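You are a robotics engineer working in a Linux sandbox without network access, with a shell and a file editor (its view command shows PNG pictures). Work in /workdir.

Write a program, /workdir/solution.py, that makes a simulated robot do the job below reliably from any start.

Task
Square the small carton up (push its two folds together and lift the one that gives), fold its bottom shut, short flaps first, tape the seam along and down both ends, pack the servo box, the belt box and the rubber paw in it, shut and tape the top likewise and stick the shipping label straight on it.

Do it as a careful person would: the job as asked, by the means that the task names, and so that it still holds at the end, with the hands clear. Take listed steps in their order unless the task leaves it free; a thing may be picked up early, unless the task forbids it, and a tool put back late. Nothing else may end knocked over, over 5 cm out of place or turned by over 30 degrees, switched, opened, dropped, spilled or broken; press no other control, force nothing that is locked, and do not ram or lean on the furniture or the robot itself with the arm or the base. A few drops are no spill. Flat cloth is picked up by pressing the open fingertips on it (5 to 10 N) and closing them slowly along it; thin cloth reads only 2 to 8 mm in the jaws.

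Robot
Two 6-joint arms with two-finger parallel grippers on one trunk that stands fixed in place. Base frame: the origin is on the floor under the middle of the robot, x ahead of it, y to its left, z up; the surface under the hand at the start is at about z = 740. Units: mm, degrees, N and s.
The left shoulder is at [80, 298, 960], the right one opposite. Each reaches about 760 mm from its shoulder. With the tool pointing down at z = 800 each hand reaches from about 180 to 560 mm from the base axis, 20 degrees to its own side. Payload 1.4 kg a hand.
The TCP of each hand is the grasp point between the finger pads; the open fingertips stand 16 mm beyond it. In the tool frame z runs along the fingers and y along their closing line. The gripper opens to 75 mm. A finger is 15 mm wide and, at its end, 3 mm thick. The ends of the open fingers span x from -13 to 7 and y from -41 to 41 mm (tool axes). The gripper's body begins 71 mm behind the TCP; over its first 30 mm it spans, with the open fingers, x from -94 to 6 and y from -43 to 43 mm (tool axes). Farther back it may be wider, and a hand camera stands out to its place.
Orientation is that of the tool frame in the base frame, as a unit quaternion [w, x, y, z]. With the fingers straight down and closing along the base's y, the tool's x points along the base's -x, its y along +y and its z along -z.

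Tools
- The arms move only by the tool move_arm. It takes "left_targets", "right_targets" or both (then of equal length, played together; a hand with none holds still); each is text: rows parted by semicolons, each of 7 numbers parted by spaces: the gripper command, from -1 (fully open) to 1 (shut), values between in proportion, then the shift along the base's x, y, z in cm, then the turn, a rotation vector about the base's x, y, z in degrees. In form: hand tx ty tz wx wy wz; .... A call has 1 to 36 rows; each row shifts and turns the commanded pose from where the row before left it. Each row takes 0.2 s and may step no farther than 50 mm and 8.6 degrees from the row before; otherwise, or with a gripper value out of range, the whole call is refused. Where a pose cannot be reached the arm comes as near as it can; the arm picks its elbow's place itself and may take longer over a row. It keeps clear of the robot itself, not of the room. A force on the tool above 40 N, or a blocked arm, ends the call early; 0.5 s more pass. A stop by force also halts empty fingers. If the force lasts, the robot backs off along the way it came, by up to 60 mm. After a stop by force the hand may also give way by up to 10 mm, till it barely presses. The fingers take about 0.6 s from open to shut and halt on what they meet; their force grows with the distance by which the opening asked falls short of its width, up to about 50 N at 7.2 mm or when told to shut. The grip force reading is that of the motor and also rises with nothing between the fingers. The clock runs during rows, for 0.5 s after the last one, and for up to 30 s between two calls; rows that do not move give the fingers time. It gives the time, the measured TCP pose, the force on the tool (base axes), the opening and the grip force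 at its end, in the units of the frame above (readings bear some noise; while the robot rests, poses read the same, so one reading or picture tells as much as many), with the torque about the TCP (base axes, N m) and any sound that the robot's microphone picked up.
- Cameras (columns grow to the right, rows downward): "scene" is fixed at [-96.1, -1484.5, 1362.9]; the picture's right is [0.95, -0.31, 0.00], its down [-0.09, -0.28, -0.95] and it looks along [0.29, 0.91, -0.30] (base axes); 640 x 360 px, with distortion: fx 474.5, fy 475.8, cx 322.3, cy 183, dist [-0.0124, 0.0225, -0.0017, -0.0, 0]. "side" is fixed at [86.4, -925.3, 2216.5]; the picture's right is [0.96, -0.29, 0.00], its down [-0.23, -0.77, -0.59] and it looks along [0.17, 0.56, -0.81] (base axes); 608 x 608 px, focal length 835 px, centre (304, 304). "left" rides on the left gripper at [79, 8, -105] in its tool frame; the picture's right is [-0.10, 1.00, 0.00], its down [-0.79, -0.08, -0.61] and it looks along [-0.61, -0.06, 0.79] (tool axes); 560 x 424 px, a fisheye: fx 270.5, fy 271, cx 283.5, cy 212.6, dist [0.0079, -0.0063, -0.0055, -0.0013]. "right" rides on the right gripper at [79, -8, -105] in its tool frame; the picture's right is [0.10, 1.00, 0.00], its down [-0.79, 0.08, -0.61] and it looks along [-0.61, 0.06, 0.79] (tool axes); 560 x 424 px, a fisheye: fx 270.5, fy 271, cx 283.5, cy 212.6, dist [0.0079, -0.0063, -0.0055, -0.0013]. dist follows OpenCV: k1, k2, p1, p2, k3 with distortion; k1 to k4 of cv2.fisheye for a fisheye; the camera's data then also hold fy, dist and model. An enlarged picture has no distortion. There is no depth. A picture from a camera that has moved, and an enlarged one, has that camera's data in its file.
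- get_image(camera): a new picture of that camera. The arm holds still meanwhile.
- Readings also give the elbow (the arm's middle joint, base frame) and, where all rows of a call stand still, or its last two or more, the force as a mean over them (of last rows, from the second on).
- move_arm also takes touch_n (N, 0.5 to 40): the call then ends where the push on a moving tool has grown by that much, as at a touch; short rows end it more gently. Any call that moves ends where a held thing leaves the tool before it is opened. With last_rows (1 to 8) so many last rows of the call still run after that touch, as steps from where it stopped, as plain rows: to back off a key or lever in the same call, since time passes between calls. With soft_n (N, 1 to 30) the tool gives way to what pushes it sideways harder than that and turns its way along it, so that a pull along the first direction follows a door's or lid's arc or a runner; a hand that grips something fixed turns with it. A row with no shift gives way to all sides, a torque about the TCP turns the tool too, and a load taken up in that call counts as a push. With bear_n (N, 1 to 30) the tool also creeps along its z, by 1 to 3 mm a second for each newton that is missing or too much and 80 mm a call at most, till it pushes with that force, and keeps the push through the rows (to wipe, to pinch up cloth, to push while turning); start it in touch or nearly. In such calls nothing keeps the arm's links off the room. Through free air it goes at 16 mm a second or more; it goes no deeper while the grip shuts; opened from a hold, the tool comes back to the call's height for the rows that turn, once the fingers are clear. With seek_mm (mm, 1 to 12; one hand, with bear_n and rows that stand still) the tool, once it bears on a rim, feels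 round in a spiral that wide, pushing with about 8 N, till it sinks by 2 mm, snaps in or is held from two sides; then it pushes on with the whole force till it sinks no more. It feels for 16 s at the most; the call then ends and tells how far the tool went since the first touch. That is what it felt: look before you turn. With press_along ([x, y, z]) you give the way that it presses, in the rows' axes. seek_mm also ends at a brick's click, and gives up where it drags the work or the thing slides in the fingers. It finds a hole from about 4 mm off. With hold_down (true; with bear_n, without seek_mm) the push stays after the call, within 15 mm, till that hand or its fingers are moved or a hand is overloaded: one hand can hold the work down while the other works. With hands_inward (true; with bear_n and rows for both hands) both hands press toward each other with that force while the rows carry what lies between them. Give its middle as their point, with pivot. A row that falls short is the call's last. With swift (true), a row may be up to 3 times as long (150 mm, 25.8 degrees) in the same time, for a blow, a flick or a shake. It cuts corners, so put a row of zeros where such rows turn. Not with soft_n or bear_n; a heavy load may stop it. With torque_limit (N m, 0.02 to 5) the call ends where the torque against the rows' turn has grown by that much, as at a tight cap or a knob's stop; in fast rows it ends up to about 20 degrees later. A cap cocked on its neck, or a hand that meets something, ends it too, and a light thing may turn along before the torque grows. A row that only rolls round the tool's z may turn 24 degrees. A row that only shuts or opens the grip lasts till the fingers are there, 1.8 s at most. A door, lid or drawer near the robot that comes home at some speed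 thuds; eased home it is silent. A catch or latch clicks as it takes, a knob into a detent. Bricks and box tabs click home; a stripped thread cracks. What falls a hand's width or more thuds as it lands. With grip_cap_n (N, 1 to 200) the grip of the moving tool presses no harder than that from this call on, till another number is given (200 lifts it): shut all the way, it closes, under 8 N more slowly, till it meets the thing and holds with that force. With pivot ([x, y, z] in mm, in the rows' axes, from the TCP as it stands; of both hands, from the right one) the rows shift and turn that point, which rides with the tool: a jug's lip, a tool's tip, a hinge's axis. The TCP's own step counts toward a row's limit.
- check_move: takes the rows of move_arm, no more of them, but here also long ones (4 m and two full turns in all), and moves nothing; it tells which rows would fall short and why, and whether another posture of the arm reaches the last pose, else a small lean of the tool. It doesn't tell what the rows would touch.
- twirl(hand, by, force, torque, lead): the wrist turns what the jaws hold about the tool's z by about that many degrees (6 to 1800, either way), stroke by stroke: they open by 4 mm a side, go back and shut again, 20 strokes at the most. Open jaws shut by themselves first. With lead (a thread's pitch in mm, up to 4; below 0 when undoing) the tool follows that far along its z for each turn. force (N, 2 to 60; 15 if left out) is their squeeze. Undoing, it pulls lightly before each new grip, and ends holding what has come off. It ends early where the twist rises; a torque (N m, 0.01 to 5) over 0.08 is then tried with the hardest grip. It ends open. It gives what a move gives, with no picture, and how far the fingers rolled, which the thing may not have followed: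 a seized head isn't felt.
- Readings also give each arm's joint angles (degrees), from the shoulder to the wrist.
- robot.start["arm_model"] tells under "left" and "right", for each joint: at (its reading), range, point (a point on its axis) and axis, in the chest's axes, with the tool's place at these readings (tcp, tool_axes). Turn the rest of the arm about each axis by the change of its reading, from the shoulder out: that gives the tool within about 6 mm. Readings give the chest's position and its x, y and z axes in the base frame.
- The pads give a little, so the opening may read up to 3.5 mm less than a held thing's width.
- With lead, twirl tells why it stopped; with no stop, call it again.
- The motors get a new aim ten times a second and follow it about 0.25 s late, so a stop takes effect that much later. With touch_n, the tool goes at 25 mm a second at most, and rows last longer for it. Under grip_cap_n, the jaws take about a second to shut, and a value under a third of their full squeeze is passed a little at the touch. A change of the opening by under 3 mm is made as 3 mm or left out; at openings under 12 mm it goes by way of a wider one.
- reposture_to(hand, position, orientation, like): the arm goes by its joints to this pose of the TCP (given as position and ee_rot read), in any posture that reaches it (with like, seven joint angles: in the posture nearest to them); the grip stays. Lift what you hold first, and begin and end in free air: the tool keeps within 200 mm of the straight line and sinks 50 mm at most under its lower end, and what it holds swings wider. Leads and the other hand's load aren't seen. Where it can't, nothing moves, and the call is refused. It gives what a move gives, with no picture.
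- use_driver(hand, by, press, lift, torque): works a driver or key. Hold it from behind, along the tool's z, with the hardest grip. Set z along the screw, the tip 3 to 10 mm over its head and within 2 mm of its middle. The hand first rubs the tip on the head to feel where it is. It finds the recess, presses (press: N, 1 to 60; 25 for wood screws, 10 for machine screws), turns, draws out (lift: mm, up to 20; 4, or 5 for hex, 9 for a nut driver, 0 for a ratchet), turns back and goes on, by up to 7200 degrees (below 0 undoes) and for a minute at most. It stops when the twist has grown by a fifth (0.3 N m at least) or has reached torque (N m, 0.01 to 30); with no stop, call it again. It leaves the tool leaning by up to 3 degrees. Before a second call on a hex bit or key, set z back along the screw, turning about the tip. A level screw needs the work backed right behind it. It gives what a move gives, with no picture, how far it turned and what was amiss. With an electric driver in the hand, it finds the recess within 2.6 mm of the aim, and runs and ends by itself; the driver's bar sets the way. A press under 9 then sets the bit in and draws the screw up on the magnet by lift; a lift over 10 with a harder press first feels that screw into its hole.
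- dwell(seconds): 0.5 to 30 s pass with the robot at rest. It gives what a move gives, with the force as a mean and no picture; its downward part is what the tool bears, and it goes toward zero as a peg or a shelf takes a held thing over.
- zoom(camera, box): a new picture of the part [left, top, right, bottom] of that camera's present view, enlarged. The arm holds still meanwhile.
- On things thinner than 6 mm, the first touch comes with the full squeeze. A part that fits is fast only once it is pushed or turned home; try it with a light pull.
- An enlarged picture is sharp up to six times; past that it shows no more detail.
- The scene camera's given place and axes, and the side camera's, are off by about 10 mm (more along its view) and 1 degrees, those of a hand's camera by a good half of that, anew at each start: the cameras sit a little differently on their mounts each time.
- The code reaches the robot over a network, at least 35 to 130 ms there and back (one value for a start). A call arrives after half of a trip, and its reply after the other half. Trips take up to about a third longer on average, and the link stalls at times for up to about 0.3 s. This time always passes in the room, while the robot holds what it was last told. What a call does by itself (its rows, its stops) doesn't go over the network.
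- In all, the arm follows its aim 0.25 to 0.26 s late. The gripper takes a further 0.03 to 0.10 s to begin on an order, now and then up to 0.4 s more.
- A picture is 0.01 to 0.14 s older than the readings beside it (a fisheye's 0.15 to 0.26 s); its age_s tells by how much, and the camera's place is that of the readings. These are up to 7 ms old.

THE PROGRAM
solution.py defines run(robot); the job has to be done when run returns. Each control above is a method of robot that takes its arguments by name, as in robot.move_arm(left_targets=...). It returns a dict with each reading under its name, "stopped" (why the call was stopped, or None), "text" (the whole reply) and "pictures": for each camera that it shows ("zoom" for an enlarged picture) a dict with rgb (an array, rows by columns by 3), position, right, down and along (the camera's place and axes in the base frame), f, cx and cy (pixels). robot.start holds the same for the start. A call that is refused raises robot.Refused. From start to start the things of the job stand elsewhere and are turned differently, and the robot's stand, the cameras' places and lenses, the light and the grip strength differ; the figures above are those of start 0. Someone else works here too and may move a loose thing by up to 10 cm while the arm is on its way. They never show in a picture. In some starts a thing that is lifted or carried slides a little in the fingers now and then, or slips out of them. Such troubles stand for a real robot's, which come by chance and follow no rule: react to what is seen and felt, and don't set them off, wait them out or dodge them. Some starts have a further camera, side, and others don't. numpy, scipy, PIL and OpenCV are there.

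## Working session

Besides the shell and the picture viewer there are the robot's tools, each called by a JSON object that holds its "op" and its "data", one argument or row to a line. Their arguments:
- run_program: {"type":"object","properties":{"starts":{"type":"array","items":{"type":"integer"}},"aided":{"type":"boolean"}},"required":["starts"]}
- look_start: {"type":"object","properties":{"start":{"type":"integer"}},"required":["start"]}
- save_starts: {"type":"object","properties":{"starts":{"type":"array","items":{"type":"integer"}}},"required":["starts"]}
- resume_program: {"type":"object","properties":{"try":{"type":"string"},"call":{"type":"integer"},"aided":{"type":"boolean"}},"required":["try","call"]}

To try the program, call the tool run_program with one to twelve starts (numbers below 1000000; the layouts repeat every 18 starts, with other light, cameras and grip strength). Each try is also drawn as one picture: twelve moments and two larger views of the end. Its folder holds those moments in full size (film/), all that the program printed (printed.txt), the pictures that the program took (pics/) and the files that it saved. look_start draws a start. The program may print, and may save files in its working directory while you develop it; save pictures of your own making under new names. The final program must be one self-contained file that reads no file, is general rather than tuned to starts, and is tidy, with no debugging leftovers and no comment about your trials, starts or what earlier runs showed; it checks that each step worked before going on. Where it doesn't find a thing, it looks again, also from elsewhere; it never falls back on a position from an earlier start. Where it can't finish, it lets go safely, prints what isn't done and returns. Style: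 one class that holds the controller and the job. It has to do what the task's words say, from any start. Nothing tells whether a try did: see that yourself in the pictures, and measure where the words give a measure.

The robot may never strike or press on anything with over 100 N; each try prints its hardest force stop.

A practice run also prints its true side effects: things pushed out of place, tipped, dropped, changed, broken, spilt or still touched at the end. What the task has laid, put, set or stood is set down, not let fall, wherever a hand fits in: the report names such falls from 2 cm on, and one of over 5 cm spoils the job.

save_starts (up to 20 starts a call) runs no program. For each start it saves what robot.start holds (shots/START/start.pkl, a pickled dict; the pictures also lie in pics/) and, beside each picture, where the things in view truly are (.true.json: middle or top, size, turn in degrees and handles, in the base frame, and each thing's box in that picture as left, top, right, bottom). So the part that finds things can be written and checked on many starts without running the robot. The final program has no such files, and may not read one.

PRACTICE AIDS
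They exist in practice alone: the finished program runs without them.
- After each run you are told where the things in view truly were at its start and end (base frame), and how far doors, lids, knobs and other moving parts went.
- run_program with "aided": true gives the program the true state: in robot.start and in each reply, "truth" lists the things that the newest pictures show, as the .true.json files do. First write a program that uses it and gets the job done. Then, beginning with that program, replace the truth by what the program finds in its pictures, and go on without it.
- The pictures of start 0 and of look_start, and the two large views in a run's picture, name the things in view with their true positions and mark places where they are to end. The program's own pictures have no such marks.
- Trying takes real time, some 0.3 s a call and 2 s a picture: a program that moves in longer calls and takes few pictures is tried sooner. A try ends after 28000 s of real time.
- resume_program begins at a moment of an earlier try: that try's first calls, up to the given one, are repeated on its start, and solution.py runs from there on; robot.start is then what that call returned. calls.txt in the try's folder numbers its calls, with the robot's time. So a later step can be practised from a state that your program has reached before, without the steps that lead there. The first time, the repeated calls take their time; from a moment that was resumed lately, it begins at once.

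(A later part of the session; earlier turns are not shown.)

```bash
cd /workdir && cat src/e_see.py
```

```text
    def climb(self, score, guess, spread, rounds, first=100):
        """Search around a guess for the numbers with the best score, narrowing in on the best of each round."""
        scatter = np.diag(np.square(spread))
        for size in [first] + [100] * (rounds - 1):
            tries = self.random.multivariate_normal(guess, scatter, size, check_valid='ignore')
            best = tries[np.argsort(-score(tries))[:12]]
            if size > 100:
                guess, scatter = best[0], scatter * (30 / size) ** (2 / 3)
                continue
            scatter = 0.55 * scatter + 0.45 * (best - guess).T @ (best - guess) / len(best)
            guess = best.mean(0)
        return guess

    def colours(self, views, test):
        return [cv2.GaussianBlur(np.where(view.clear > 0, test(view.tint - self.wood[view.hand]), 0).astype(np.float32),
                                 (0, 0), 2) for view in views]

    def fine_fit(self, views, shape, guess, spread):
        """Where, near a guess, a shape's edges lie on the views' edges, and how well from 0 to 1."""
        found, spread = guess, np.array(spread, float)
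        for blur, share in ((4, 1), (2, 0.4), (1, 0.15)):
            score = edge_score(views, blurred_edges(views, blur), shape, found)[0]
            found = self.climb(lambda tries: np.log(score(tries) + 1e-6)
                               - 0.003 * np.square((tries - guess) / (spread + 1e-6)).sum(-1), found, share * spread, 8)
        return found, score(found[None])[0]

    def table_tints(self, views):
        """Learn the table's tint in each camera, and return the table top as all views agree on it."""
        cells = stack(MAP_X[:, None], MAP_Y, TABLE)
        layers = []
        for hand in HANDS:
            seen = []
            for view in (view for view in views if view.hand == hand):
                uv = project(view, cells)
                steep = (sample(view.clear, uv) == 255) & (unit(view.p - cells)[..., 2] > 0.4)
                seen.append(np.ma.array(sample(view.tint, uv), mask=np.repeat(~steep[..., None], 3, -1)))
            tints = np.ma.median(np.ma.array(seen), 0)[:, :, 1:].compressed().reshape(-1, 2)
            warm = tints[tints.sum(1) > np.percentile(tints.sum(1), 40)]
            self.wood[hand] = np.r_[0, np.median(warm, 0)]
            for _ in range(8):
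                self.wood[hand][1:] = tints[norm(tints - self.wood[hand][1:]) < 0.05].mean(0)
            layers += [layer - self.wood[hand] for layer in seen]
        return np.ma.median(np.ma.array(layers), 0).filled(-1)

    def map_table(self, tints):
        """From the table's tints, map how far each place is from its near and right edges and from what stands on it."""
        cells = stack(MAP_X[:, None], MAP_Y, TABLE)
        bare = (norm(tints[..., 1:]) < 0.09) | (looks_card(tints) > 0) & (tints[..., 1] > -0.5)

        def inside(corner, points):
            return local(on_table(*corner), points)[..., :2].min(-1)

        def cover(corners):
            return np.array([(np.clip(inside(corner, cells[::2, ::2]), -5, 5) * (bare[::2, ::2] - 0.4)).sum()
                             for corner in corners])
        self.edge_room = inside(self.climb(cover, vec(270, -650, 0), [60, 80, 4], 10), cells).astype(np.float32)
        gun = cdist(cells.reshape(-1, 3), at(gun_frame(*self.gun), *GUN_SPHERES[:, :2].T, 0)) < GUN_SPHERES[:, 3] + 45
        things = (self.edge_room > 15) & ~bare & ~gun.any(1).reshape(bare.shape)
        things = cv2.morphologyEx(things.astype(np.uint8), cv2.MORPH_OPEN, np.ones((3, 3)))
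        self.free_room = distances(1 - things) - distances(things)

    def find_leaflet(self, points):
        """The leaflet that leans behind the work, as a box: the plane on which most of the raised features lie."""
        points = points[(points[:, 2] > TABLE + 35) & (points[:, 2] < TABLE + 280) & (np.abs(points[:, 0] - 750) < 250)]
        turns = grid(np.arange(-40, 41), np.arange(25, 48))
        normals = mix(-heading(turns[:, 0]), Z, turns[:, 1])
        depths = np.sort(normals @ points.T, axis=1)
        counts = np.array([np.searchsorted(row, row + 6) - np.arange(len(row)) for row in depths])
        best, first = np.unravel_index(counts.argmax(), counts.shape)
        R = axes(normals[best], Y)
        on_it = (points @ R)[np.abs(points @ normals[best] - depths[best, first] - 3) < 4]
        low, high = np.percentile(on_it[:, 0], (3, 97))
        return Box(R @ vec((low + high) / 2, np.median(on_it[:, 1]), np.median(on_it[:, 2]) - 50), R,
                   vec((high - low) / 2 + 70, 230, 50))

    def scan_flaps(self, views, shape, numbers, expected):
        """Try each flap at every angle. One that is covered, or that the views say little about, stays as expected."""
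        maps = blurred_edges(views, 1.5)

        def evidence(guess):
            score, count = edge_score(views, maps, shape, guess)
            return count * (score(guess[None])[0] - 0.13) - np.minimum(np.abs(guess[4:] - expected) / 6, 3).sum()
        for flap in LONG + SHORT:
            if flap in SHORT and numbers[-2:].min() > 75:
                break
            angles = np.arange(-70 if flap in LONG else -25, 111, 5)
            tries = np.tile(numbers, (1 + len(angles), 1))
            tries[1:, 4 + flap] = angles
            numbers = max(tries, key=evidence)
        return numbers

    def fit_parts(self, views, carton):
        """The carton as it fits best near a guess, and its score, which is low if any one view disagrees."""
        shape, guess = carton_shape(carton), carton_numbers(carton)
        for _ in range(3):
            found, score = self.fine_fit(views, shape, guess, leeway(carton))
            guess = found if carton.lying or carton.taped else self.scan_flaps(views, shape, found, carton.flaps)
            if np.abs(guess - found).max() < 8:
                break
        each = [edge_score([view], blurred_edges([view], 1), shape, found) for view in views]
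        return (Carton(*found[:4], found[4:], *carton[5:]),
                min([score] + [1.5 * own(found[None])[0] for own, count in each if count > 60]))

    def search_carton(self, views, brown, carton, reach):
        """The carton at the best of several likely places, about `reach` around a guess."""
        shape, guess, spread = carton_shape(carton), carton_numbers(carton), leeway(carton) * (np.arange(8) < 4)
        edges, colour = edge_score(views, blurred_edges(views, 4), shape, guess)[0], colour_score(views, brown, shape, guess)
        tries = guess + self.random.normal(size=(reach // 4, 500, 8)) * spread * np.r_[np.full(3, reach / 12), np.full(5, 1.8)]
        scores = np.concatenate([edges(batch) * np.maximum(colour(batch), 0) ** 2 for batch in tries])
        seeds = distinct(np.concatenate(tries)[np.argsort(-scores)[:200]], (20, 20, 9, 9))
        fits = [self.fine_fit(views, shape, seed, spread) for seed in seeds[:2 + reach // 12]]
        return Carton(*max(fits, key=lambda fit: fit[1])[0][:4], *carton[4:])

    def fit_carton(self, views, search=True):
        """Fit the carton to views: as expected, around that, far around, and as last seen. Returns the score."""
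        brown = self.colours(views, looks_brown)
        for view, image in zip(views, brown):
            view.edges = {0: np.array(edge_maps(view)) * cv2.dilate(np.float32(image > 0), np.ones((7, 7)))}
        found, score = self.fit_parts(views, self.carton)
        for guess, reach, enough in ((self.carton, 20, 0.33), (self.carton, 60, 0.25), (self.last_seen or self.carton, 60, 0.23)):
            if search and score < enough:
                other = self.search_carton(views, brown, guess, reach)
                if norm((carton_numbers(other) - carton_numbers(found))[:4]) > 5:
                    other, other_score = self.fit_parts(views, other)
                    found, score = (other, other_score) if other_score > (1 + reach / 500) * score else (found, score)
        if score > SURE:
            self.carton = self.last_seen = found
        return score

    def see_carton(self):
        """Look at the carton from two sides with the free hands, and from others if that leaves doubt. Returns the views."""
        box = carton_box(self.carton)
        target = at(box, 0, 0, 0.4 * box.half[2])
        for swing, distance in ((0, 380), (30, 420), (-25, 440), (10, 400)):
            if self.busy['left']:
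                views = [self.look('right', target, bearing + swing / 2, 52, distance) for bearing in (-140, -88)]
            else:
                for hand in HANDS:
                    self.face(hand, target, SIDE[hand] * (swing - 132), 55, distance)
                views = [self.picture(hand) for hand in HANDS]
            if self.fit_carton(views) > SURE:
                return views
        raise RuntimeError('the carton is not to be seen')

    def see_tape(self):
        """Look whether tape runs along the seam of the shut carton and down both of its end walls."""
        self.carton = self.carton._replace(flaps=np.full(4, 90.0), taped=True)
        views = self.see_carton()
        along = np.max([tape_shown(view, self.carton, np.linspace(-100, 100, 9)) for view in views], 0)
        if not self.carton.taped or along.sum() < 7:
            self.carton = self.carton._replace(taped=False)
            self.fit_carton(views)
        self.sealed = self.carton.taped and self.see_tab('left', (180, 205)) and self.see_tab('right', (-50, -35))

    def see_tab(self, hand, bearings):
        """Tell whether the tape runs down the end wall on a hand's side."""
        frame, runs = square_frame(self.carton), SIDE[hand] * (LENGTH / 2 + CARD + vec(22, 34))
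        wall = at(frame, SIDE[hand] * LENGTH / 2, 0, top_of(self.carton) - 20)
        for bearing in bearings:
            view = self.look(hand, wall, yaw_of(frame) + bearing, 40, 260)
            if any(tape_shown(view, carton, runs).all() for carton in (self.carton, self.fit_parts([view], self.carton)[0])):
                return True
        return False

    def spot(self, view, thing, near, within):
        """Note where a view shows a thing that lies near a point and at its height, and tell whether it does."""
        length, width, height = thing.size
        best, base = 1.2, near[2]
        for size in [thing.size] + [(length, height, width)] * (thing.corners is block_corners and height > 0):
            fits = blobs_like(view, thing, size, base, view.tint - self.wood[view.hand])
            quality = np.maximum(1 - fits[:, 3] / 3.5, 0) * (norm(fits[:, :2] - near[:2]) < within)
            votes = ((cdist(fits[:, :2], fits[:, :2]) < 8) @ quality + quality) * (1 if size == thing.size else 0.7)
            if votes.max() > best:
                best, (x, y, yaw, _) = votes.max(), fits[votes.argmax()]
                self.sights[thing.name] = Sight(vec(x, y, base), spin(Z, yaw), size)
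        return best > 1.2

    def see_thing(self, thing, base, places):
        """Look for a thing where it should be, and then at the given places."""
        known = [self.sights[thing.name].p] if thing.name in self.sights else []
        for number, place in enumerate(2 * known + [vec(x, y, base) for x, y in places]):
            if self.spot(self.look('left', place, 150 + 70 * (number % 2), 80, 350), thing, place, 200):
                return
        raise RuntimeError(f'the {thing.name} is not to be seen')

    def see_label(self):
        self.see_thing(LABEL, FEEDER, [(560, 240), (600, 320), (540, 160)])

    def label_on_feeder(self, near):
        """The label's frame as the left camera sees it from close by, or None if it does not lie there."""
        view = self.picture('left')
        (x, y, _, height), score = self.fine_fit([view], standing(LABEL_SHEET),
                                                 np.r_[near.p[:2], yaw_of(near), near.p[2] - TABLE], [7, 7, 1, 7])
        frame = Pose(vec(x, y, TABLE + height), near.R)
        on_it, beside = (np.median(sample(view.tint, project(view, at(frame, *grid((0, 15, 30, 45), across, 0).T)))[:, 0])
                         for across in ((-25, 0, 25), (46, 52)))
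        return frame if score > 0.35 and on_it > beside + 0.4 else None

    def redness(self, views, roll):
        """A function that tells for rows of x, y and yaw how well the gun's red parts lie on red, from -1 to 1."""
        red_parts = blocks(*GUN_RED[:1] if roll else GUN_RED)
        return colour_score(views, self.colours(views, looks_red), resting(red_parts, roll), ZERO)

    def gun_guesses(self, views, roll):
        """Places at which the gun, rolled so far, would have its handle on something red."""
        handle = at(gun_frame(0, 0, 0, roll), *HANDLE)
        points = np.vstack([on_level(view, np.argwhere(red > 0.5)[:, ::-1], handle[2])
                            for view, red in zip(views, self.colours(views, looks_red))])
        yaws = self.random.uniform(-180, 180, 4000)
        points = self.random.choice([HOIST[:3], *points[norm(points[:, :2] - (450, -350)) < 450]], len(yaws))
        tries = np.c_[(points - spin(Z, yaws) @ handle)[:, :2], yaws]
        tries = tries[np.argsort(-self.redness(views, roll)(tries))[:150]]
        return [np.r_[guess, roll] for guess in distinct(tries, (15, 15, 10))[:8]]

    def gun_evidence(self, views, guess):
        """How much speaks for the gun near a guess, and its place."""
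        shape = resting(GUN, guess[3])
        found, score = self.fine_fit(views, shape, guess[:3], [10, 10, 4])
        count = edge_score(views, blurred_edges(views, 1), shape, found)[1]
        return count * (score - 0.12) * (self.redness(views, guess[3])(found[None])[0] > 0), np.r_[found, guess[3]]

    def fit_gun(self, views, guesses):
        """Fit the gun to views from the best of some guesses, and tell whether it is there."""
        evidence, found = max((self.gun_evidence(views, guess) for guess in guesses), key=lambda fit: fit[0])
        if evidence > 5:
            self.gun = found
        return evidence > 5

    def search_gun(self, views):
        return self.fit_gun(views, sum((self.gun_guesses(views, roll) for roll in (0, -90, 90, 180)), [self.gun]))

    def see_gun(self):
        """Look for the gun where it should be, and else all over the table. If it has moved, look twice."""
        for y in (None, -480, -250, -20):
            if y is None or self.search_gun([self.look('right', vec(470, y, TABLE), 180, 70, 420)]):
                views = []
                for bearing in (180, 110, -110):
                    expected = self.gun
                    views.append(self.look('right', at(gun_frame(*self.gun), 0, 0, 30), bearing, 72, 370))
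                    if not self.search_gun(views):
                        break
                    if gun_gap(self.gun, expected) < 30:
                        return
        raise RuntimeError('the tape gun is not to be seen')

    def gun_in_hand(self, held):
        """Where the gun really sits in the jaws, from the hand's own camera."""
        view, tool, hub = self.picture('right', show_load=True), self.pose('right'), at(held, *HUB + 26 * Z)

        def slipped(guess):
            R = spin(Y, guess[..., 2])
            return Pose(hub + stack(guess[..., 0], 0, guess[..., 1]) + R @ (held.p - hub), R @ held.R)

        def shape(guess):
            pose = slipped(guess)
            return placed(GUN, tool.p + pose.p @ tool.R.T, tool.R @ pose.R)
        found, score = max((self.fine_fit([view], shape, seed, [7, 7, 1.5]) for seed in grid((-10, 5), (0, 15, 30), 0)),
                           key=lambda fit: fit[1])
        if score < 0.3 or norm(found[:2]) > 20:
            raise RuntimeError('the tape gun has slid in the jaws')
        return slipped(found)
```

```bash
cd /workdir && sed -n 1,420p src/f_job.py
```

```text
    # ------------------------------------------------------------------------------------- the survey and the plan

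    def survey(self):
        """Calibrate the arms, map the table, find the carton and the gun, and choose where to work."""
        self.opening = {hand: SHUT for hand in HANDS}
        self.travel(left=HOME, right=HOME)
        views = []
        for hand in HANDS:
            for q in SURVEY_JOINTS:
                self.travel(**{hand: q})
                views.append(self.picture(hand))
            self.travel(**{hand: HOME})
        self.take_stock(views, self.calibrate(views))
        self.see_gun()
        self.see_carton()

    def take_stock(self, views, points):
        tints = self.table_tints(views)
        self.leaflet = self.find_leaflet(points)
        self.gun = self.gun_guesses(views, 0)[0]
        self.map_table(tints)
        card = looks_card(tints).astype(np.float32) * (self.free_room > 0) * (self.edge_room > 0)
        sheet = grid(np.linspace(-175, 175, 15), np.linspace(-114, 114, 11), 0)
        x, y, yaw = self.climb(lambda places: on_map(card, spread_over(places, sheet)).mean(-1),
                               vec(450, -120, -90), [70, 110, 60], 15, first=3000)
        views = sorted(views, key=lambda view: unit(view.p - vec(x, y, TABLE)) @ view.R[:, 2])[:6]
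        fits = [self.fine_fit(views, carton_shape(FLAT), np.r_[x, y, yaw + half_turn, FLAT.wall, FLAT.flaps],
                              [8, 8, 3] + [0] * 5) for half_turn in (0, 180)]
        x, y, yaw = max(fits, key=lambda fit: fit[1])[0][:3]
        self.carton = FLAT._replace(x=x, y=y, yaw=wrap(yaw + 80) - 80)
        self.floor = TABLE + 90
        places = grid(np.arange(405, 475, 5), np.arange(-120, -30, 5))
        shortfall = np.maximum(175 - on_map(self.free_room, places), 0) + np.maximum(135 - on_map(self.edge_room, places), 0)
        self.bench = places[np.argmin(4 * shortfall + norm(places - (425, -70)))]
        places = grid(np.arange(370, 475, 5), np.arange(-120, -30, 5))
        shortfall = np.maximum(158 - on_map(self.free_room, places), 0) + np.maximum(90 - on_map(self.edge_room, places), 0)
        self.dock = places[np.argmin(4 * shortfall + norm(places - (385, -50)))]

    def sheet_room(self, places):
        """How much room the flat carton has at rows of x, y and yaw, before it meets a thing or tips off the table."""
        return np.minimum(on_map(self.free_room, spread_over(places, SHEET_RIM)).min(-1), on_map(self.edge_room, places) - 105)

    def sheet_cost(self, places):
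        """How badly rows of x, y and yaw suit the flat carton for being squared up."""
        ledge, fold, tube = np.moveaxis(spread_over(places, vec([-70, -122, 0], [-185, -60, 0], [-75, 0, 0])), -2, 0)
        return norm(tube[..., :2] - self.bench - (0, 30)) + 3 * np.abs(places[..., 2] + 78) \
            + 6 * np.maximum(22 - self.sheet_room(places), 0) + 6 * np.maximum(20 - on_map(self.edge_room, ledge), 0) \
            + 2 * np.maximum(70 - on_map(self.free_room, fold), 0) + 2 * np.maximum(295 - ledge[..., 0], 0)

    def sheet_way(self):
        """Rows of x, y and yaw along which the flat carton can slide to where it is squared up."""
        places = grid(self.bench[0] + np.arange(-20, 70, 5), self.bench[1] + np.arange(-110, 20, 5), np.arange(-90, -69, 2))
        start, goal = vec(*self.carton[:3]), places[self.sheet_cost(places).argmin()]
        shares = grid(np.linspace(0, 1, 5), np.arange(-80, 81, 10), np.arange(-80, 81, 10))
        vias = start + shares[:, :1] * (goal - start) + stack(shares[:, 1], shares[:, 2], 0)
        gone = np.linspace(0, 1, 13)[1:, None]
        ways = np.concatenate([start + gone * (vias - start)[:, None], vias[:, None] + gone * (goal - vias)[:, None]], 1)
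        length = norm((vias - start) * (1, 1, 3)) + norm((goal - vias) * (1, 1, 3))
        return ways[np.argmin(length + 3 * np.maximum(18 - self.sheet_room(ways), 0).sum(-1) + norm(shares[:, 1:]) / 10)]

    def parking_place(self):
        """Where the gun can lie clear of the work, turned so that the hand can take it with the grip for taping."""
        places = grid(np.arange(320, 480, 10), np.arange(-600, -400, 10), np.arange(10, 70, 5))
        spheres = spread_over(places, GUN_SPHERES[:, :3] * (1, 1, 0))
        swept = spread_over(self.sheet_way()[::-4], SHEET_RIM).reshape(-1, 3)
        from_sheet = (cdist(spheres.reshape(-1, 3), swept).min(-1).reshape(len(places), -1) - GUN_SPHERES[:, 3]).min(-1)
        from_things = (on_map(self.free_room, spheres) - GUN_SPHERES[:, 3]).min(-1)
        margins = [(from_sheet - 50) / 30, (from_things - 15) / 20, (on_map(self.edge_room, spheres[:, 3]) - 45) / 20]
        for held in (TAPE_GRIP, CARRY_GRIPS[0][0]):
            for grip in np.moveaxis(spread_over(places, local(held, ZERO) + vec(ZERO, 110 * Z)), 1, 0):
                margins.append((inverse('right', Pose(grip, spin(Z, places[:, 2]) @ held.R.T))[1] - 4) / 6)
        return np.r_[places[np.argmax(np.min(margins, 0) + 0.02 * np.minimum(margins, 3).sum(0))], 0]

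    # ----------------------------------------------------------------------------------------------- going on safely

    def withdraw(self, *hands, back=35, up=45):
        """Draw hands back along their fingers, and then up."""
        poses = {hand: self.pose(hand) for hand in hands}
        self.lag.update({hand: np.zeros(6) for hand in hands})
        self.drive(15, gain=0, **{hand: [Aim(at(pose, 0, 0, 16 - back) + height * Z, pose.R) for height in (8, up)]
                                  for hand, pose in poses.items()})

    def release(self, hand):
        self.carries(hand, ())
        self.busy[hand], self.opening[hand] = False, min(self.width(hand) + 16, OPEN)
        self.play({hand: [self.read_pose(hand)]}, rest=1, grip_cap_n=200)
        if self.room(hand, self.joints(hand))[[0, -1]].min() < 0:
            self.withdraw(hand, up=70)

    def let_go(self):
        """After trouble: free the hands. What one of them carries is laid down, or else kept in it."""
        for hand in sorted(HANDS, key=lambda hand: hand in self.held):
            for _ in range(3):
                try:
                    self.held[hand][1]() if hand in self.held else self.release(hand)
                    break
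                except (RuntimeError, self.robot.Refused) as trouble:
                    print(f'while letting go: {trouble}')

    def attempt(self, action):
        """Tell whether an action goes through. If it does not, free the hands."""
        try:
            action()
        except (RuntimeError, self.robot.Refused) as trouble:
            print(f'Trouble: {trouble}.')
            self.let_go()
            return False
        return True

    def insist(self, done, act, look=None, tries=3):
        """Act and look again until the work is done."""
        for _ in range(tries):
            if done():
                return
            self.attempt(act)
            if self.held:
                raise RuntimeError('a hand cannot lay down what it holds')
            (look or self.see_carton)()
        if not done():
            raise RuntimeError(f'{tries} tries did not do it')

    # ------------------------------------------------------------------------------------------------ the tape gun

    def gun_aim(self, held, pose, point=GUN_CENTRE, force=ZERO, borne=1.0, gives=ZERO):
        """The aim that holds the gun turned as the pose, with its `point` at the pose's place, and bears its weight."""
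        weight = borne * GUN_WEIGHT * Z
        return Aim(pose.p, pose.R @ held.R.T, at(held, *point), force + weight,
                   np.cross(pose.R @ (GUN_CENTRE - point), weight) / 1000, gives)

    def gun_at(self, held, place, height, borne=1.0):
        frame, grip = gun_frame(*place), local(held, ZERO)
        return self.gun_aim(held, Pose(at(frame, *grip) + height * Z, frame.R), grip, borne=borne)

    def take_gun(self, held, way_back):
        """Grip the gun's handle, after a last look from close by."""
        expected = self.gun
        self.opening['right'] = 62
        self.travel(right=self.gun_at(held, self.gun, 110, 0))
        if not self.fit_gun([self.picture('right')], [self.gun]) or gun_gap(self.gun, expected) > 24:
            raise RuntimeError('the tape gun is no longer where it was')
        self.settle(turn_gain=0.7, right=self.gun_at(held, self.gun, 42, 0))
        self.lower('right', [self.gun_at(held, self.gun, height, 0) for height in (24, 12)])
        self.settle(step=10, right=self.gun_at(held, self.gun, 0, 0))
        if abs(self.grip('right', SHUT) - 22) > 5:
            raise RuntimeError('the tape gun is not in the jaws')
        self.carries('right', np.c_[at(held, *GUN_SPHERES[:, :3].T), GUN_SPHERES[:, 3]],
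                     lambda: self.bring_gun_back(held, way_back))

    def lay_gun(self, held, place):
        """Lower the gun, which is held over its place, till the table bears it, and let go of it."""
        self.drive(7, gain=0, right=[self.gun_at(held, place, 4), self.gun_at(held, place, 0, 0)])
        self.carries('right', ())
        self.gun = place
        self.grip('right', 66)
        self.withdraw('right', back=55, up=60)

    def bring_gun_back(self, held, via):
        """Come down with the gun over a place, and carry it low from there to where it lay."""
        self.travel(right=self.gun_at(held, via, 120))
        self.settle(3, turn_gain=0.7, right=self.gun_at(held, via, 70))
        self.drive(gain=0.7, right=[self.gun_at(held, place, 25) for place in (via, self.gun)])
        self.lay_gun(held, self.gun)

    def push_gun(self, start, direction, press):
        """Move the gun by a level stroke of the fingertips, which meanwhile press down so hard."""
        outward = unit((start - SHOULDER['right']) * (X + Y))
        R = axes(mix(-Z, outward, 30), -outward)
        self.opening['right'] = 30
        self.travel(right=Aim(start + 80 * Z, R))
        self.settle(3, right=Aim(start + 20 * Z, R))
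        self.drive(7, gain=0, right=[Aim(start + gone * direction, R, force=press * (0.7 * np.sign(gone) * direction - Z))
                                     for gone in (0, 10, 50, 95)])
        self.withdraw('right', back=0, up=80)
        self.gun = self.gun + np.r_[60 * direction, 0]

    def turn_gun_over(self):
        """Lift the gun by the end of its handle, so that it swings down in the jaws, and lay it down the other way."""
        self.take_gun(SWING_GRIP, self.gun)
        frame = on_table(*self.gun[:3])
        stages = [(-105, 30, 25), (-85, 160, 27), (-66, 295, 37), (-66, 295, 78)]
        stages += [(260 * cosd(angle) - 155, 260 * sind(angle) + 25 * cosd(angle), 28 + angle / 2) for angle in range(70, -1, -14)]
        self.carries('right', ())
        self.grip('right', SHUT, grip_cap_n=20)
        self.drive(10, gain=0, right=[Aim(at(frame, x, -HANDLE[1], z), frame.R @ axes(mix(-Z, -X, lean), X), ZERO,
                                          GUN_WEIGHT * min(z / 295, 1) * Z) for x, z, lean in stages])
        self.gun = self.gun - (0, 0, 180, 180)
        self.grip('right', 66, grip_cap_n=200)
        self.withdraw('right', back=55, up=60)

    def shift_gun(self, place):
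        """Carry the gun, just clear of the table, toward a place as far as the best grip allows.

        If it has fallen upright or on its wrong side it is first laid right, and if it is out of reach it is drawn nearer.
        """
        frame, roll = gun_frame(*self.gun), self.gun[3]
        if abs(roll) == 90:
            return self.push_gun(at(frame, *HUB + 70 * Z) + 22 * Z, -frame.R[:, 2], 0)
        if gun_gap(self.gun, TURNOVER) < 30:
            return self.turn_gun_over()
        goal = TURNOVER if roll else place

        def course():
            return np.linspace(self.gun, np.r_[goal[:2], self.gun[2] + wrap(goal[2] - self.gun[2]), roll], 9)

        def reach(held):
            margins = [[margin_of('right', self.gun_at(held, row, height)) for height in (0, 70)] for row in course()]
            return np.cumprod(np.min(margins, 1) > 3).sum()
        held = max(CARRY_GRIPS[roll], key=reach)
        if reach(held) < 2:
            return self.push_gun(at(frame, *HUB) + 24 * Z, unit((HOIST[:3] - frame.p) * (X + Y)), 10)
        self.take_gun(held, self.gun)
        rows, carton = course()[:max(reach(held), 1)], carton_box(self.carton)
        self.gun_home = self.gun if self.gun_home is None else self.gun_home
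        height = 18
        if any(box_gap(carton, at(gun_frame(*row), *GUN_SPHERES[:, :3].T), GUN_SPHERES[:, 3]) < 0 for row in rows[1:]):
            height += 2 * carton.half[2]
            self.travel(left=HOME)
        self.drive(8, gain=0, right=[self.gun_at(held, self.gun, 4), *[self.gun_at(held, row, height) for row in rows]])
        self.lay_gun(held, rows[-1])

    def move_gun(self, place, within):
        self.insist(lambda: gun_gap(self.gun, place) < within, lambda: self.shift_gun(place), self.see_gun, tries=10)

    def park_gun(self):
        self.park = self.parking_place() if self.park is None else self.park
        self.move_gun(self.park, 20)

    def return_gun(self):
        self.move_gun(self.park if self.gun_home is None else self.gun_home, 28)

    # -------------------------------------------------------------------------------------------- the flat carton

    def drag_sheet(self):
        """Slide the flat carton, or turn it by up to 60 degrees, under the fingertips of both hands."""
        start, way_there = vec(*self.carton[:3]), self.sheet_way()
        places = np.vstack([start, way_there[np.abs(way_there[:, 2] - start[2]) < 60][::-2][::-1]])
        half_way = (start[2] + places[-1, 2]) / 2

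        def aim(hand, place, height):
            frame = on_table(place[0], place[1], place[2] - half_way)
            return Aim(at(frame, 0, -SIDE[hand] * 100, height), frame.R @ axes(mix(-Z, X, 25), -X))

        def dragging(hand):
            aims = [aim(hand, place, 8) for place in places]
            pulls = unit(np.diff([step.p for step in aims], axis=0))
            return [step._replace(force=4.2 * pull - 5 * Z, gives=Z) for step, pull in zip(aims, [ZERO, *pulls])]
        self.opening = {hand: OPEN for hand in HANDS}
        self.travel(**{hand: aim(hand, start, 100) for hand in HANDS})
        # Soft arms that are to press down come toward the trunk until they touch, so they start farther out.
        self.settle(3, turn_gain=0.7, **{hand: aim(hand, start + 9 * X, 26) for hand in HANDS})
        self.drive(7, 3, gain=0.7, **{hand: dragging(hand) for hand in HANDS})
        self.settle(5, 7, **{hand: dragging(hand)[-1] for hand in HANDS})
        self.withdraw(*HANDS, back=0, up=90)
        self.carton = self.carton._replace(x=places[-1, 0], y=places[-1, 1], yaw=places[-1, 2])

    def sheet_misfit(self):
        """How much worse the carton lies than it could, as long as it is flat."""
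        return (self.sheet_cost(vec(*self.carton[:3])) - self.sheet_cost(self.sheet_way()[-1])) * (self.carton.wall < 10)

    def lay_out(self):
        allowances = iter((35, 35, 45, 60, 80, 110, 150))
        self.insist(lambda: self.sheet_misfit() < next(allowances), self.drag_sheet, tries=6)

    def open_sheet(self, ledge_height):
        """Hold the lower sheet by the strip that the upper one leaves free, push the other fold in and lift it over."""
        carton = self.carton
        front = on_table(*at(carton_frame(carton), -WIDTH / 2 * cosd(carton.wall), 0, 0)[:2], carton.yaw)
        holding, lifting = front.R @ axes(vec(0.24, 0.53, -1), -X), front.R @ axes(mix(-Z, -X, 30), -Y)
        low_finger, low = TIP - 39 * np.sign(lifting[2, 1]) * Y, min(ledge_height - 6, 1)

        def lift(x, z, force=ZERO):
            return Aim(at(front, x, -25, z), lifting, low_finger, front.R @ force)

        def swing(first, last, push):
            angles = np.linspace(first, last, 2 + abs(last - first) // 5)
            self.drive(gain=0, right=[lift(108 + radius * cosd(angle), radius * sind(angle) - 3 * cosd(angle),
                                           vec(-push * max(0, 1 - angle / 60), 0, cosd(angle)))
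                                      for angle, radius in zip(angles, np.interp(angles, (10, 60), (150, 138)))])

        def expect(wall):
            x, y, _ = at(front, WIDTH / 2 * cosd(wall), 0, 0)
            self.carton = carton._replace(x=x, y=y, wall=wall)
        self.opening = {'left': SHUT, 'right': OPEN}
        self.travel(left=Aim(at(front, 5, -150, 100), holding), right=lift(280, 100))
        self.settle(1.5, left=Aim(at(front, 5, -140, ledge_height + 3), holding), right=lift(276, 6))
        for y in np.linspace(-136, -113, 7):
            self.drive(gain=0.8, left=Aim(at(front, 5, y, ledge_height), holding, gives=front.R[:, 1]))
        self.drive(4, gain=0, left=Aim(at(front, 5, -113, 3), holding, force=way(front, 0, 1, -8)))
        self.drive(4, gain=0, right=[lift(274, low), lift(258, low, -3 * X)])
        swing(2, 35, 3)
        expect(35)
        if carton.wall > 45 or self.fit_carton([self.picture('left')], search=False) > SURE and self.carton.wall > 24:
            swing(35, 155, 2)
            self.wait(3)
            swing(155, 80, 0)
            expect(88)
        else:
            swing(35, 2, 0)
            expect(FLAT.wall)
        self.drive(15, gain=0, left=[Aim(at(front, 5, y, z), holding) for y, z in ((-116, 16), (-140, 45), (-150, 110))],
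                   right=[lift(x, z) for x, z in (((175, 142), (215, 142), (250, 140)) if self.carton.wall > 45 else
                                                  ((250, 20), (250, 60), (250, 110)))])

    def square_up(self):
        """Open the flat carton out. If it is still a little askew after a second push, its flaps will square it."""
        def once():
            nonlocal least
            if self.sheet_misfit() > 150:
                self.lay_out()
            height, least = (9, 76) if self.carton.wall > 45 else (next(heights), 84)
            self.open_sheet(height)
        heights, least = iter((8, 9.5, 6, 8, 4, 11)), 84
        self.insist(lambda: self.carton.wall > least, once, tries=6)

    # ----------------------------------------------------------------------------------------- handling the carton

    def clasp(self, course, swing, outcome):
        """Squeeze the carton's end walls between one pad of each hand, and take that line through rows of x, y, z and yaw."""
        def aims(x, y, z, yaw, gap=0, squeeze=0):
            frame, result = Pose(vec(x, y, z), spin(Z, yaw)), {}
            for hand in HANDS:
                inward = way(frame, -SIDE[hand], 0, 0)
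                R = frame.R @ spin(X, 10 if hand == 'left' else swing) @ axes(mix(-Z, -SIDE[hand] * X, 32), -Y)
                result[hand] = Aim(frame.p - (LENGTH / 2 + CARD + gap) * inward, R,
                                   TIP - OPEN / 2 * np.sign(R[:, 1] @ inward) * Y, squeeze * (inward + 0.14 * Z),
                                   gives=inward * bool(squeeze))
            return result
        box = carton_box(self.carton)
        above = vec(0, 0, max(55, box.p[2] + box.half[2] + 15 - course[0][2]), 0)
        self.opening = {hand: OPEN for hand in HANDS}
        self.travel(**aims(*course[0] + above, 20))
        self.drive(gain=0.7, **aims(*course[0], 15))
        self.drive(**aims(*course[0], 6))
        self.drive(5, **aims(*course[0], 0, 5))
        self.carton = outcome
        for row in course[1:]:
            self.drive(**aims(*row, 0, 5))
        self.lag = {hand: lag / 3 for hand, lag in self.lag.items()}
        self.drive(gain=0.7, **aims(*course[-1], 16))
        self.drive(20, gain=0, **aims(*course[-1] + above, 25))

    def shift_carton(self, start, goal):
        """Clasp the carton along the line at x, y, z and yaw, and carry it just clear of the table to x, y and yaw."""
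        change = np.insert(goal, 2, start[2]) - start
        self.clasp([start + share * change + (0, 0, lift, 0)
                    for share, lift in ((0, 0), (0, 9), (0.35, 9), (0.7, 9), (1, 9), (1, 0))],
                   30, Carton(*goal, *self.carton[3:]))

    def swing_tube(self):
        """Turn the lying tube on the bench, so that the right hand has room to reach into it."""
        carton = self.carton
        line = at(carton_frame(carton), (WIDTH / 2 - 17) * cosd(carton.wall), 0, WIDTH * sind(carton.wall) - 10)
        self.shift_carton(np.r_[line, carton.yaw], np.r_[self.bench + (-5, 5), -48])

    def carry(self, lean, course):
        """Pinch the short flap at +x and take the carton through rows of x, y, yaw, roll and lift, to stand at the last."""
        carton, shear = self.carton, spin(Z, self.carton.wall - 90)
        reach = 74 if carton.lying else 62
        point = (LENGTH + CARD) / 2 * X + shear @ vec(-reach * sind(carton.flaps[1]), -22, HINGES[1] + reach)

        def aim(x, y, yaw, roll, lift, back=0, lean=lean):
            height = middle_height(carton) * cosd(roll) + (WIDTH / 2 + CARD) * sind(roll)
            body = Pose(vec(x, y, TABLE + height + lift), spin(Z, yaw) @ spin(X, roll))
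            return Aim(at(body, *point), body.R @ shear @ axes(mix(-Z, -Y, lean), -Y), back * Z)
        start = (*carton[:3], 90 * carton.lying)
        self.opening['right'] = 40
        self.travel(right=aim(*start, 70 * carton.lying, 55))
        self.settle(turn_gain=0.7, right=aim(*start, 0, 45))
        self.settle(3, 12, right=aim(*start, 0))
        pinched = 1.2 < self.grip('right', SHUT) < 6
        if pinched:
            start = course[-1][:4]
            self.carton = Carton(*start[:3], *carton[3:5], False, carton.shut)
            self.drive(gain=0, right=[aim(*row) for row in course])
            self.drive(5, gain=0, right=aim(*start, 1))
        self.grip('right', 30)
        self.drive(15, gain=0, right=aim(*start, 1, 55, min(lean, 5) if pinched else lean))

    def stand_up(self):
        """Roll the lying carton up, so that the end to be worked on is on top."""
        def roll():
            start, goal = vec(*self.carton[:3]), np.r_[self.bench - (8, 12), PACK_YAW if self.carton.shut else -150]
            self.carry(32, [(*start + share * (goal - start), angle, lift)
                            for share, angle, lift in ((0.06, 75, 10), (0.45, 45, 22), (0.75, 20, 22), (1, 0, 16))])
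        self.insist(lambda: not self.carton.lying, lambda: self.swing_tube() if self.carton.yaw < -60 else roll(), tries=5)

    def turn_to(self, place, yaw, within):
        """Bring the standing carton to a place and a heading: by a short flap while that stands up, else clasped."""
        def turn():
            start, goal = vec(*self.carton[:3]), np.r_[place, yaw - (self.carton.wall - 90) / 2]
            if self.carton.flaps[1] < 20:
                self.carry(-15, [(*start + share * (goal - start), 0, 10) for share in (0, 0.25, 0.5, 0.75, 1)])
            else:
                self.shift_carton(np.insert(start, 2, TABLE + top_of(self.carton) - 22), goal)

        def is_there():
            return norm(place - self.carton[:2]) < 3.5 * within and abs(yaw - yaw_of(square_frame(self.carton))) < within
        self.insist(is_there, turn)

    def tip_over(self):
        """Tip the carton on to a long wall, sliding it back on its edge to make room."""
        self.turn_to(self.bench, WORK_YAW - 6, 6)
        frame, height = square_frame(self.carton), top_of(self.carton)
        slides = grid(np.arange(-20, 51, 10), np.arange(-200, -129, 10), 0)
        far_end = grid(np.linspace(-115, 115, 7), (130 + height, 155 + height), 0)
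        room = on_map(self.free_room, at(frame, *np.moveaxis(slides[:, None] + far_end, -1, 0))).min(-1)
        off_table = np.maximum(15 - on_map(self.edge_room, at(frame, *(slides + (-60, 77, 0)).T)), 0)
        too_near = np.maximum(240 - at(frame, *(slides + (-113, 8, 0)).T)[:, 0], 0)
        slide = slides[np.argmin(np.maximum(20 - room, 0) + off_table + 3 * too_near + norm(slides + 150 * Y) / 8)]
        x, y, _ = at(frame, *slide + (77 + middle_height(self.carton)) * Y)
        self.clasp([np.r_[at(frame, *vec(0, 77, up) + share * slide + spin(X, -angle) @ vec(0, -134, height - 17)), yaw_of(frame)]
                    for angle, share, up in ((0, 0, 0), (10, 0, 0), (15, 0.5, 0), (21, 1, 0), (30, 1, -3), (42, 1, -3),
                                             (55, 1, -3), (70, 1, -3), (82, 1, 0), (90, 1, 0))],
                   42, Carton(x, y, yaw_of(frame), 180 - self.carton.wall, np.zeros(4), True, True))

    # ----------------------------------------------------------------------------------------------------- folding

    def flap_aims(self, flaps, angles, radii=56, pushes=0, sinks=2, ups=0):
        """Aims for the shut fingertips of both hands on opposite flaps; they push inward, or outward if pushes < 0."""
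```

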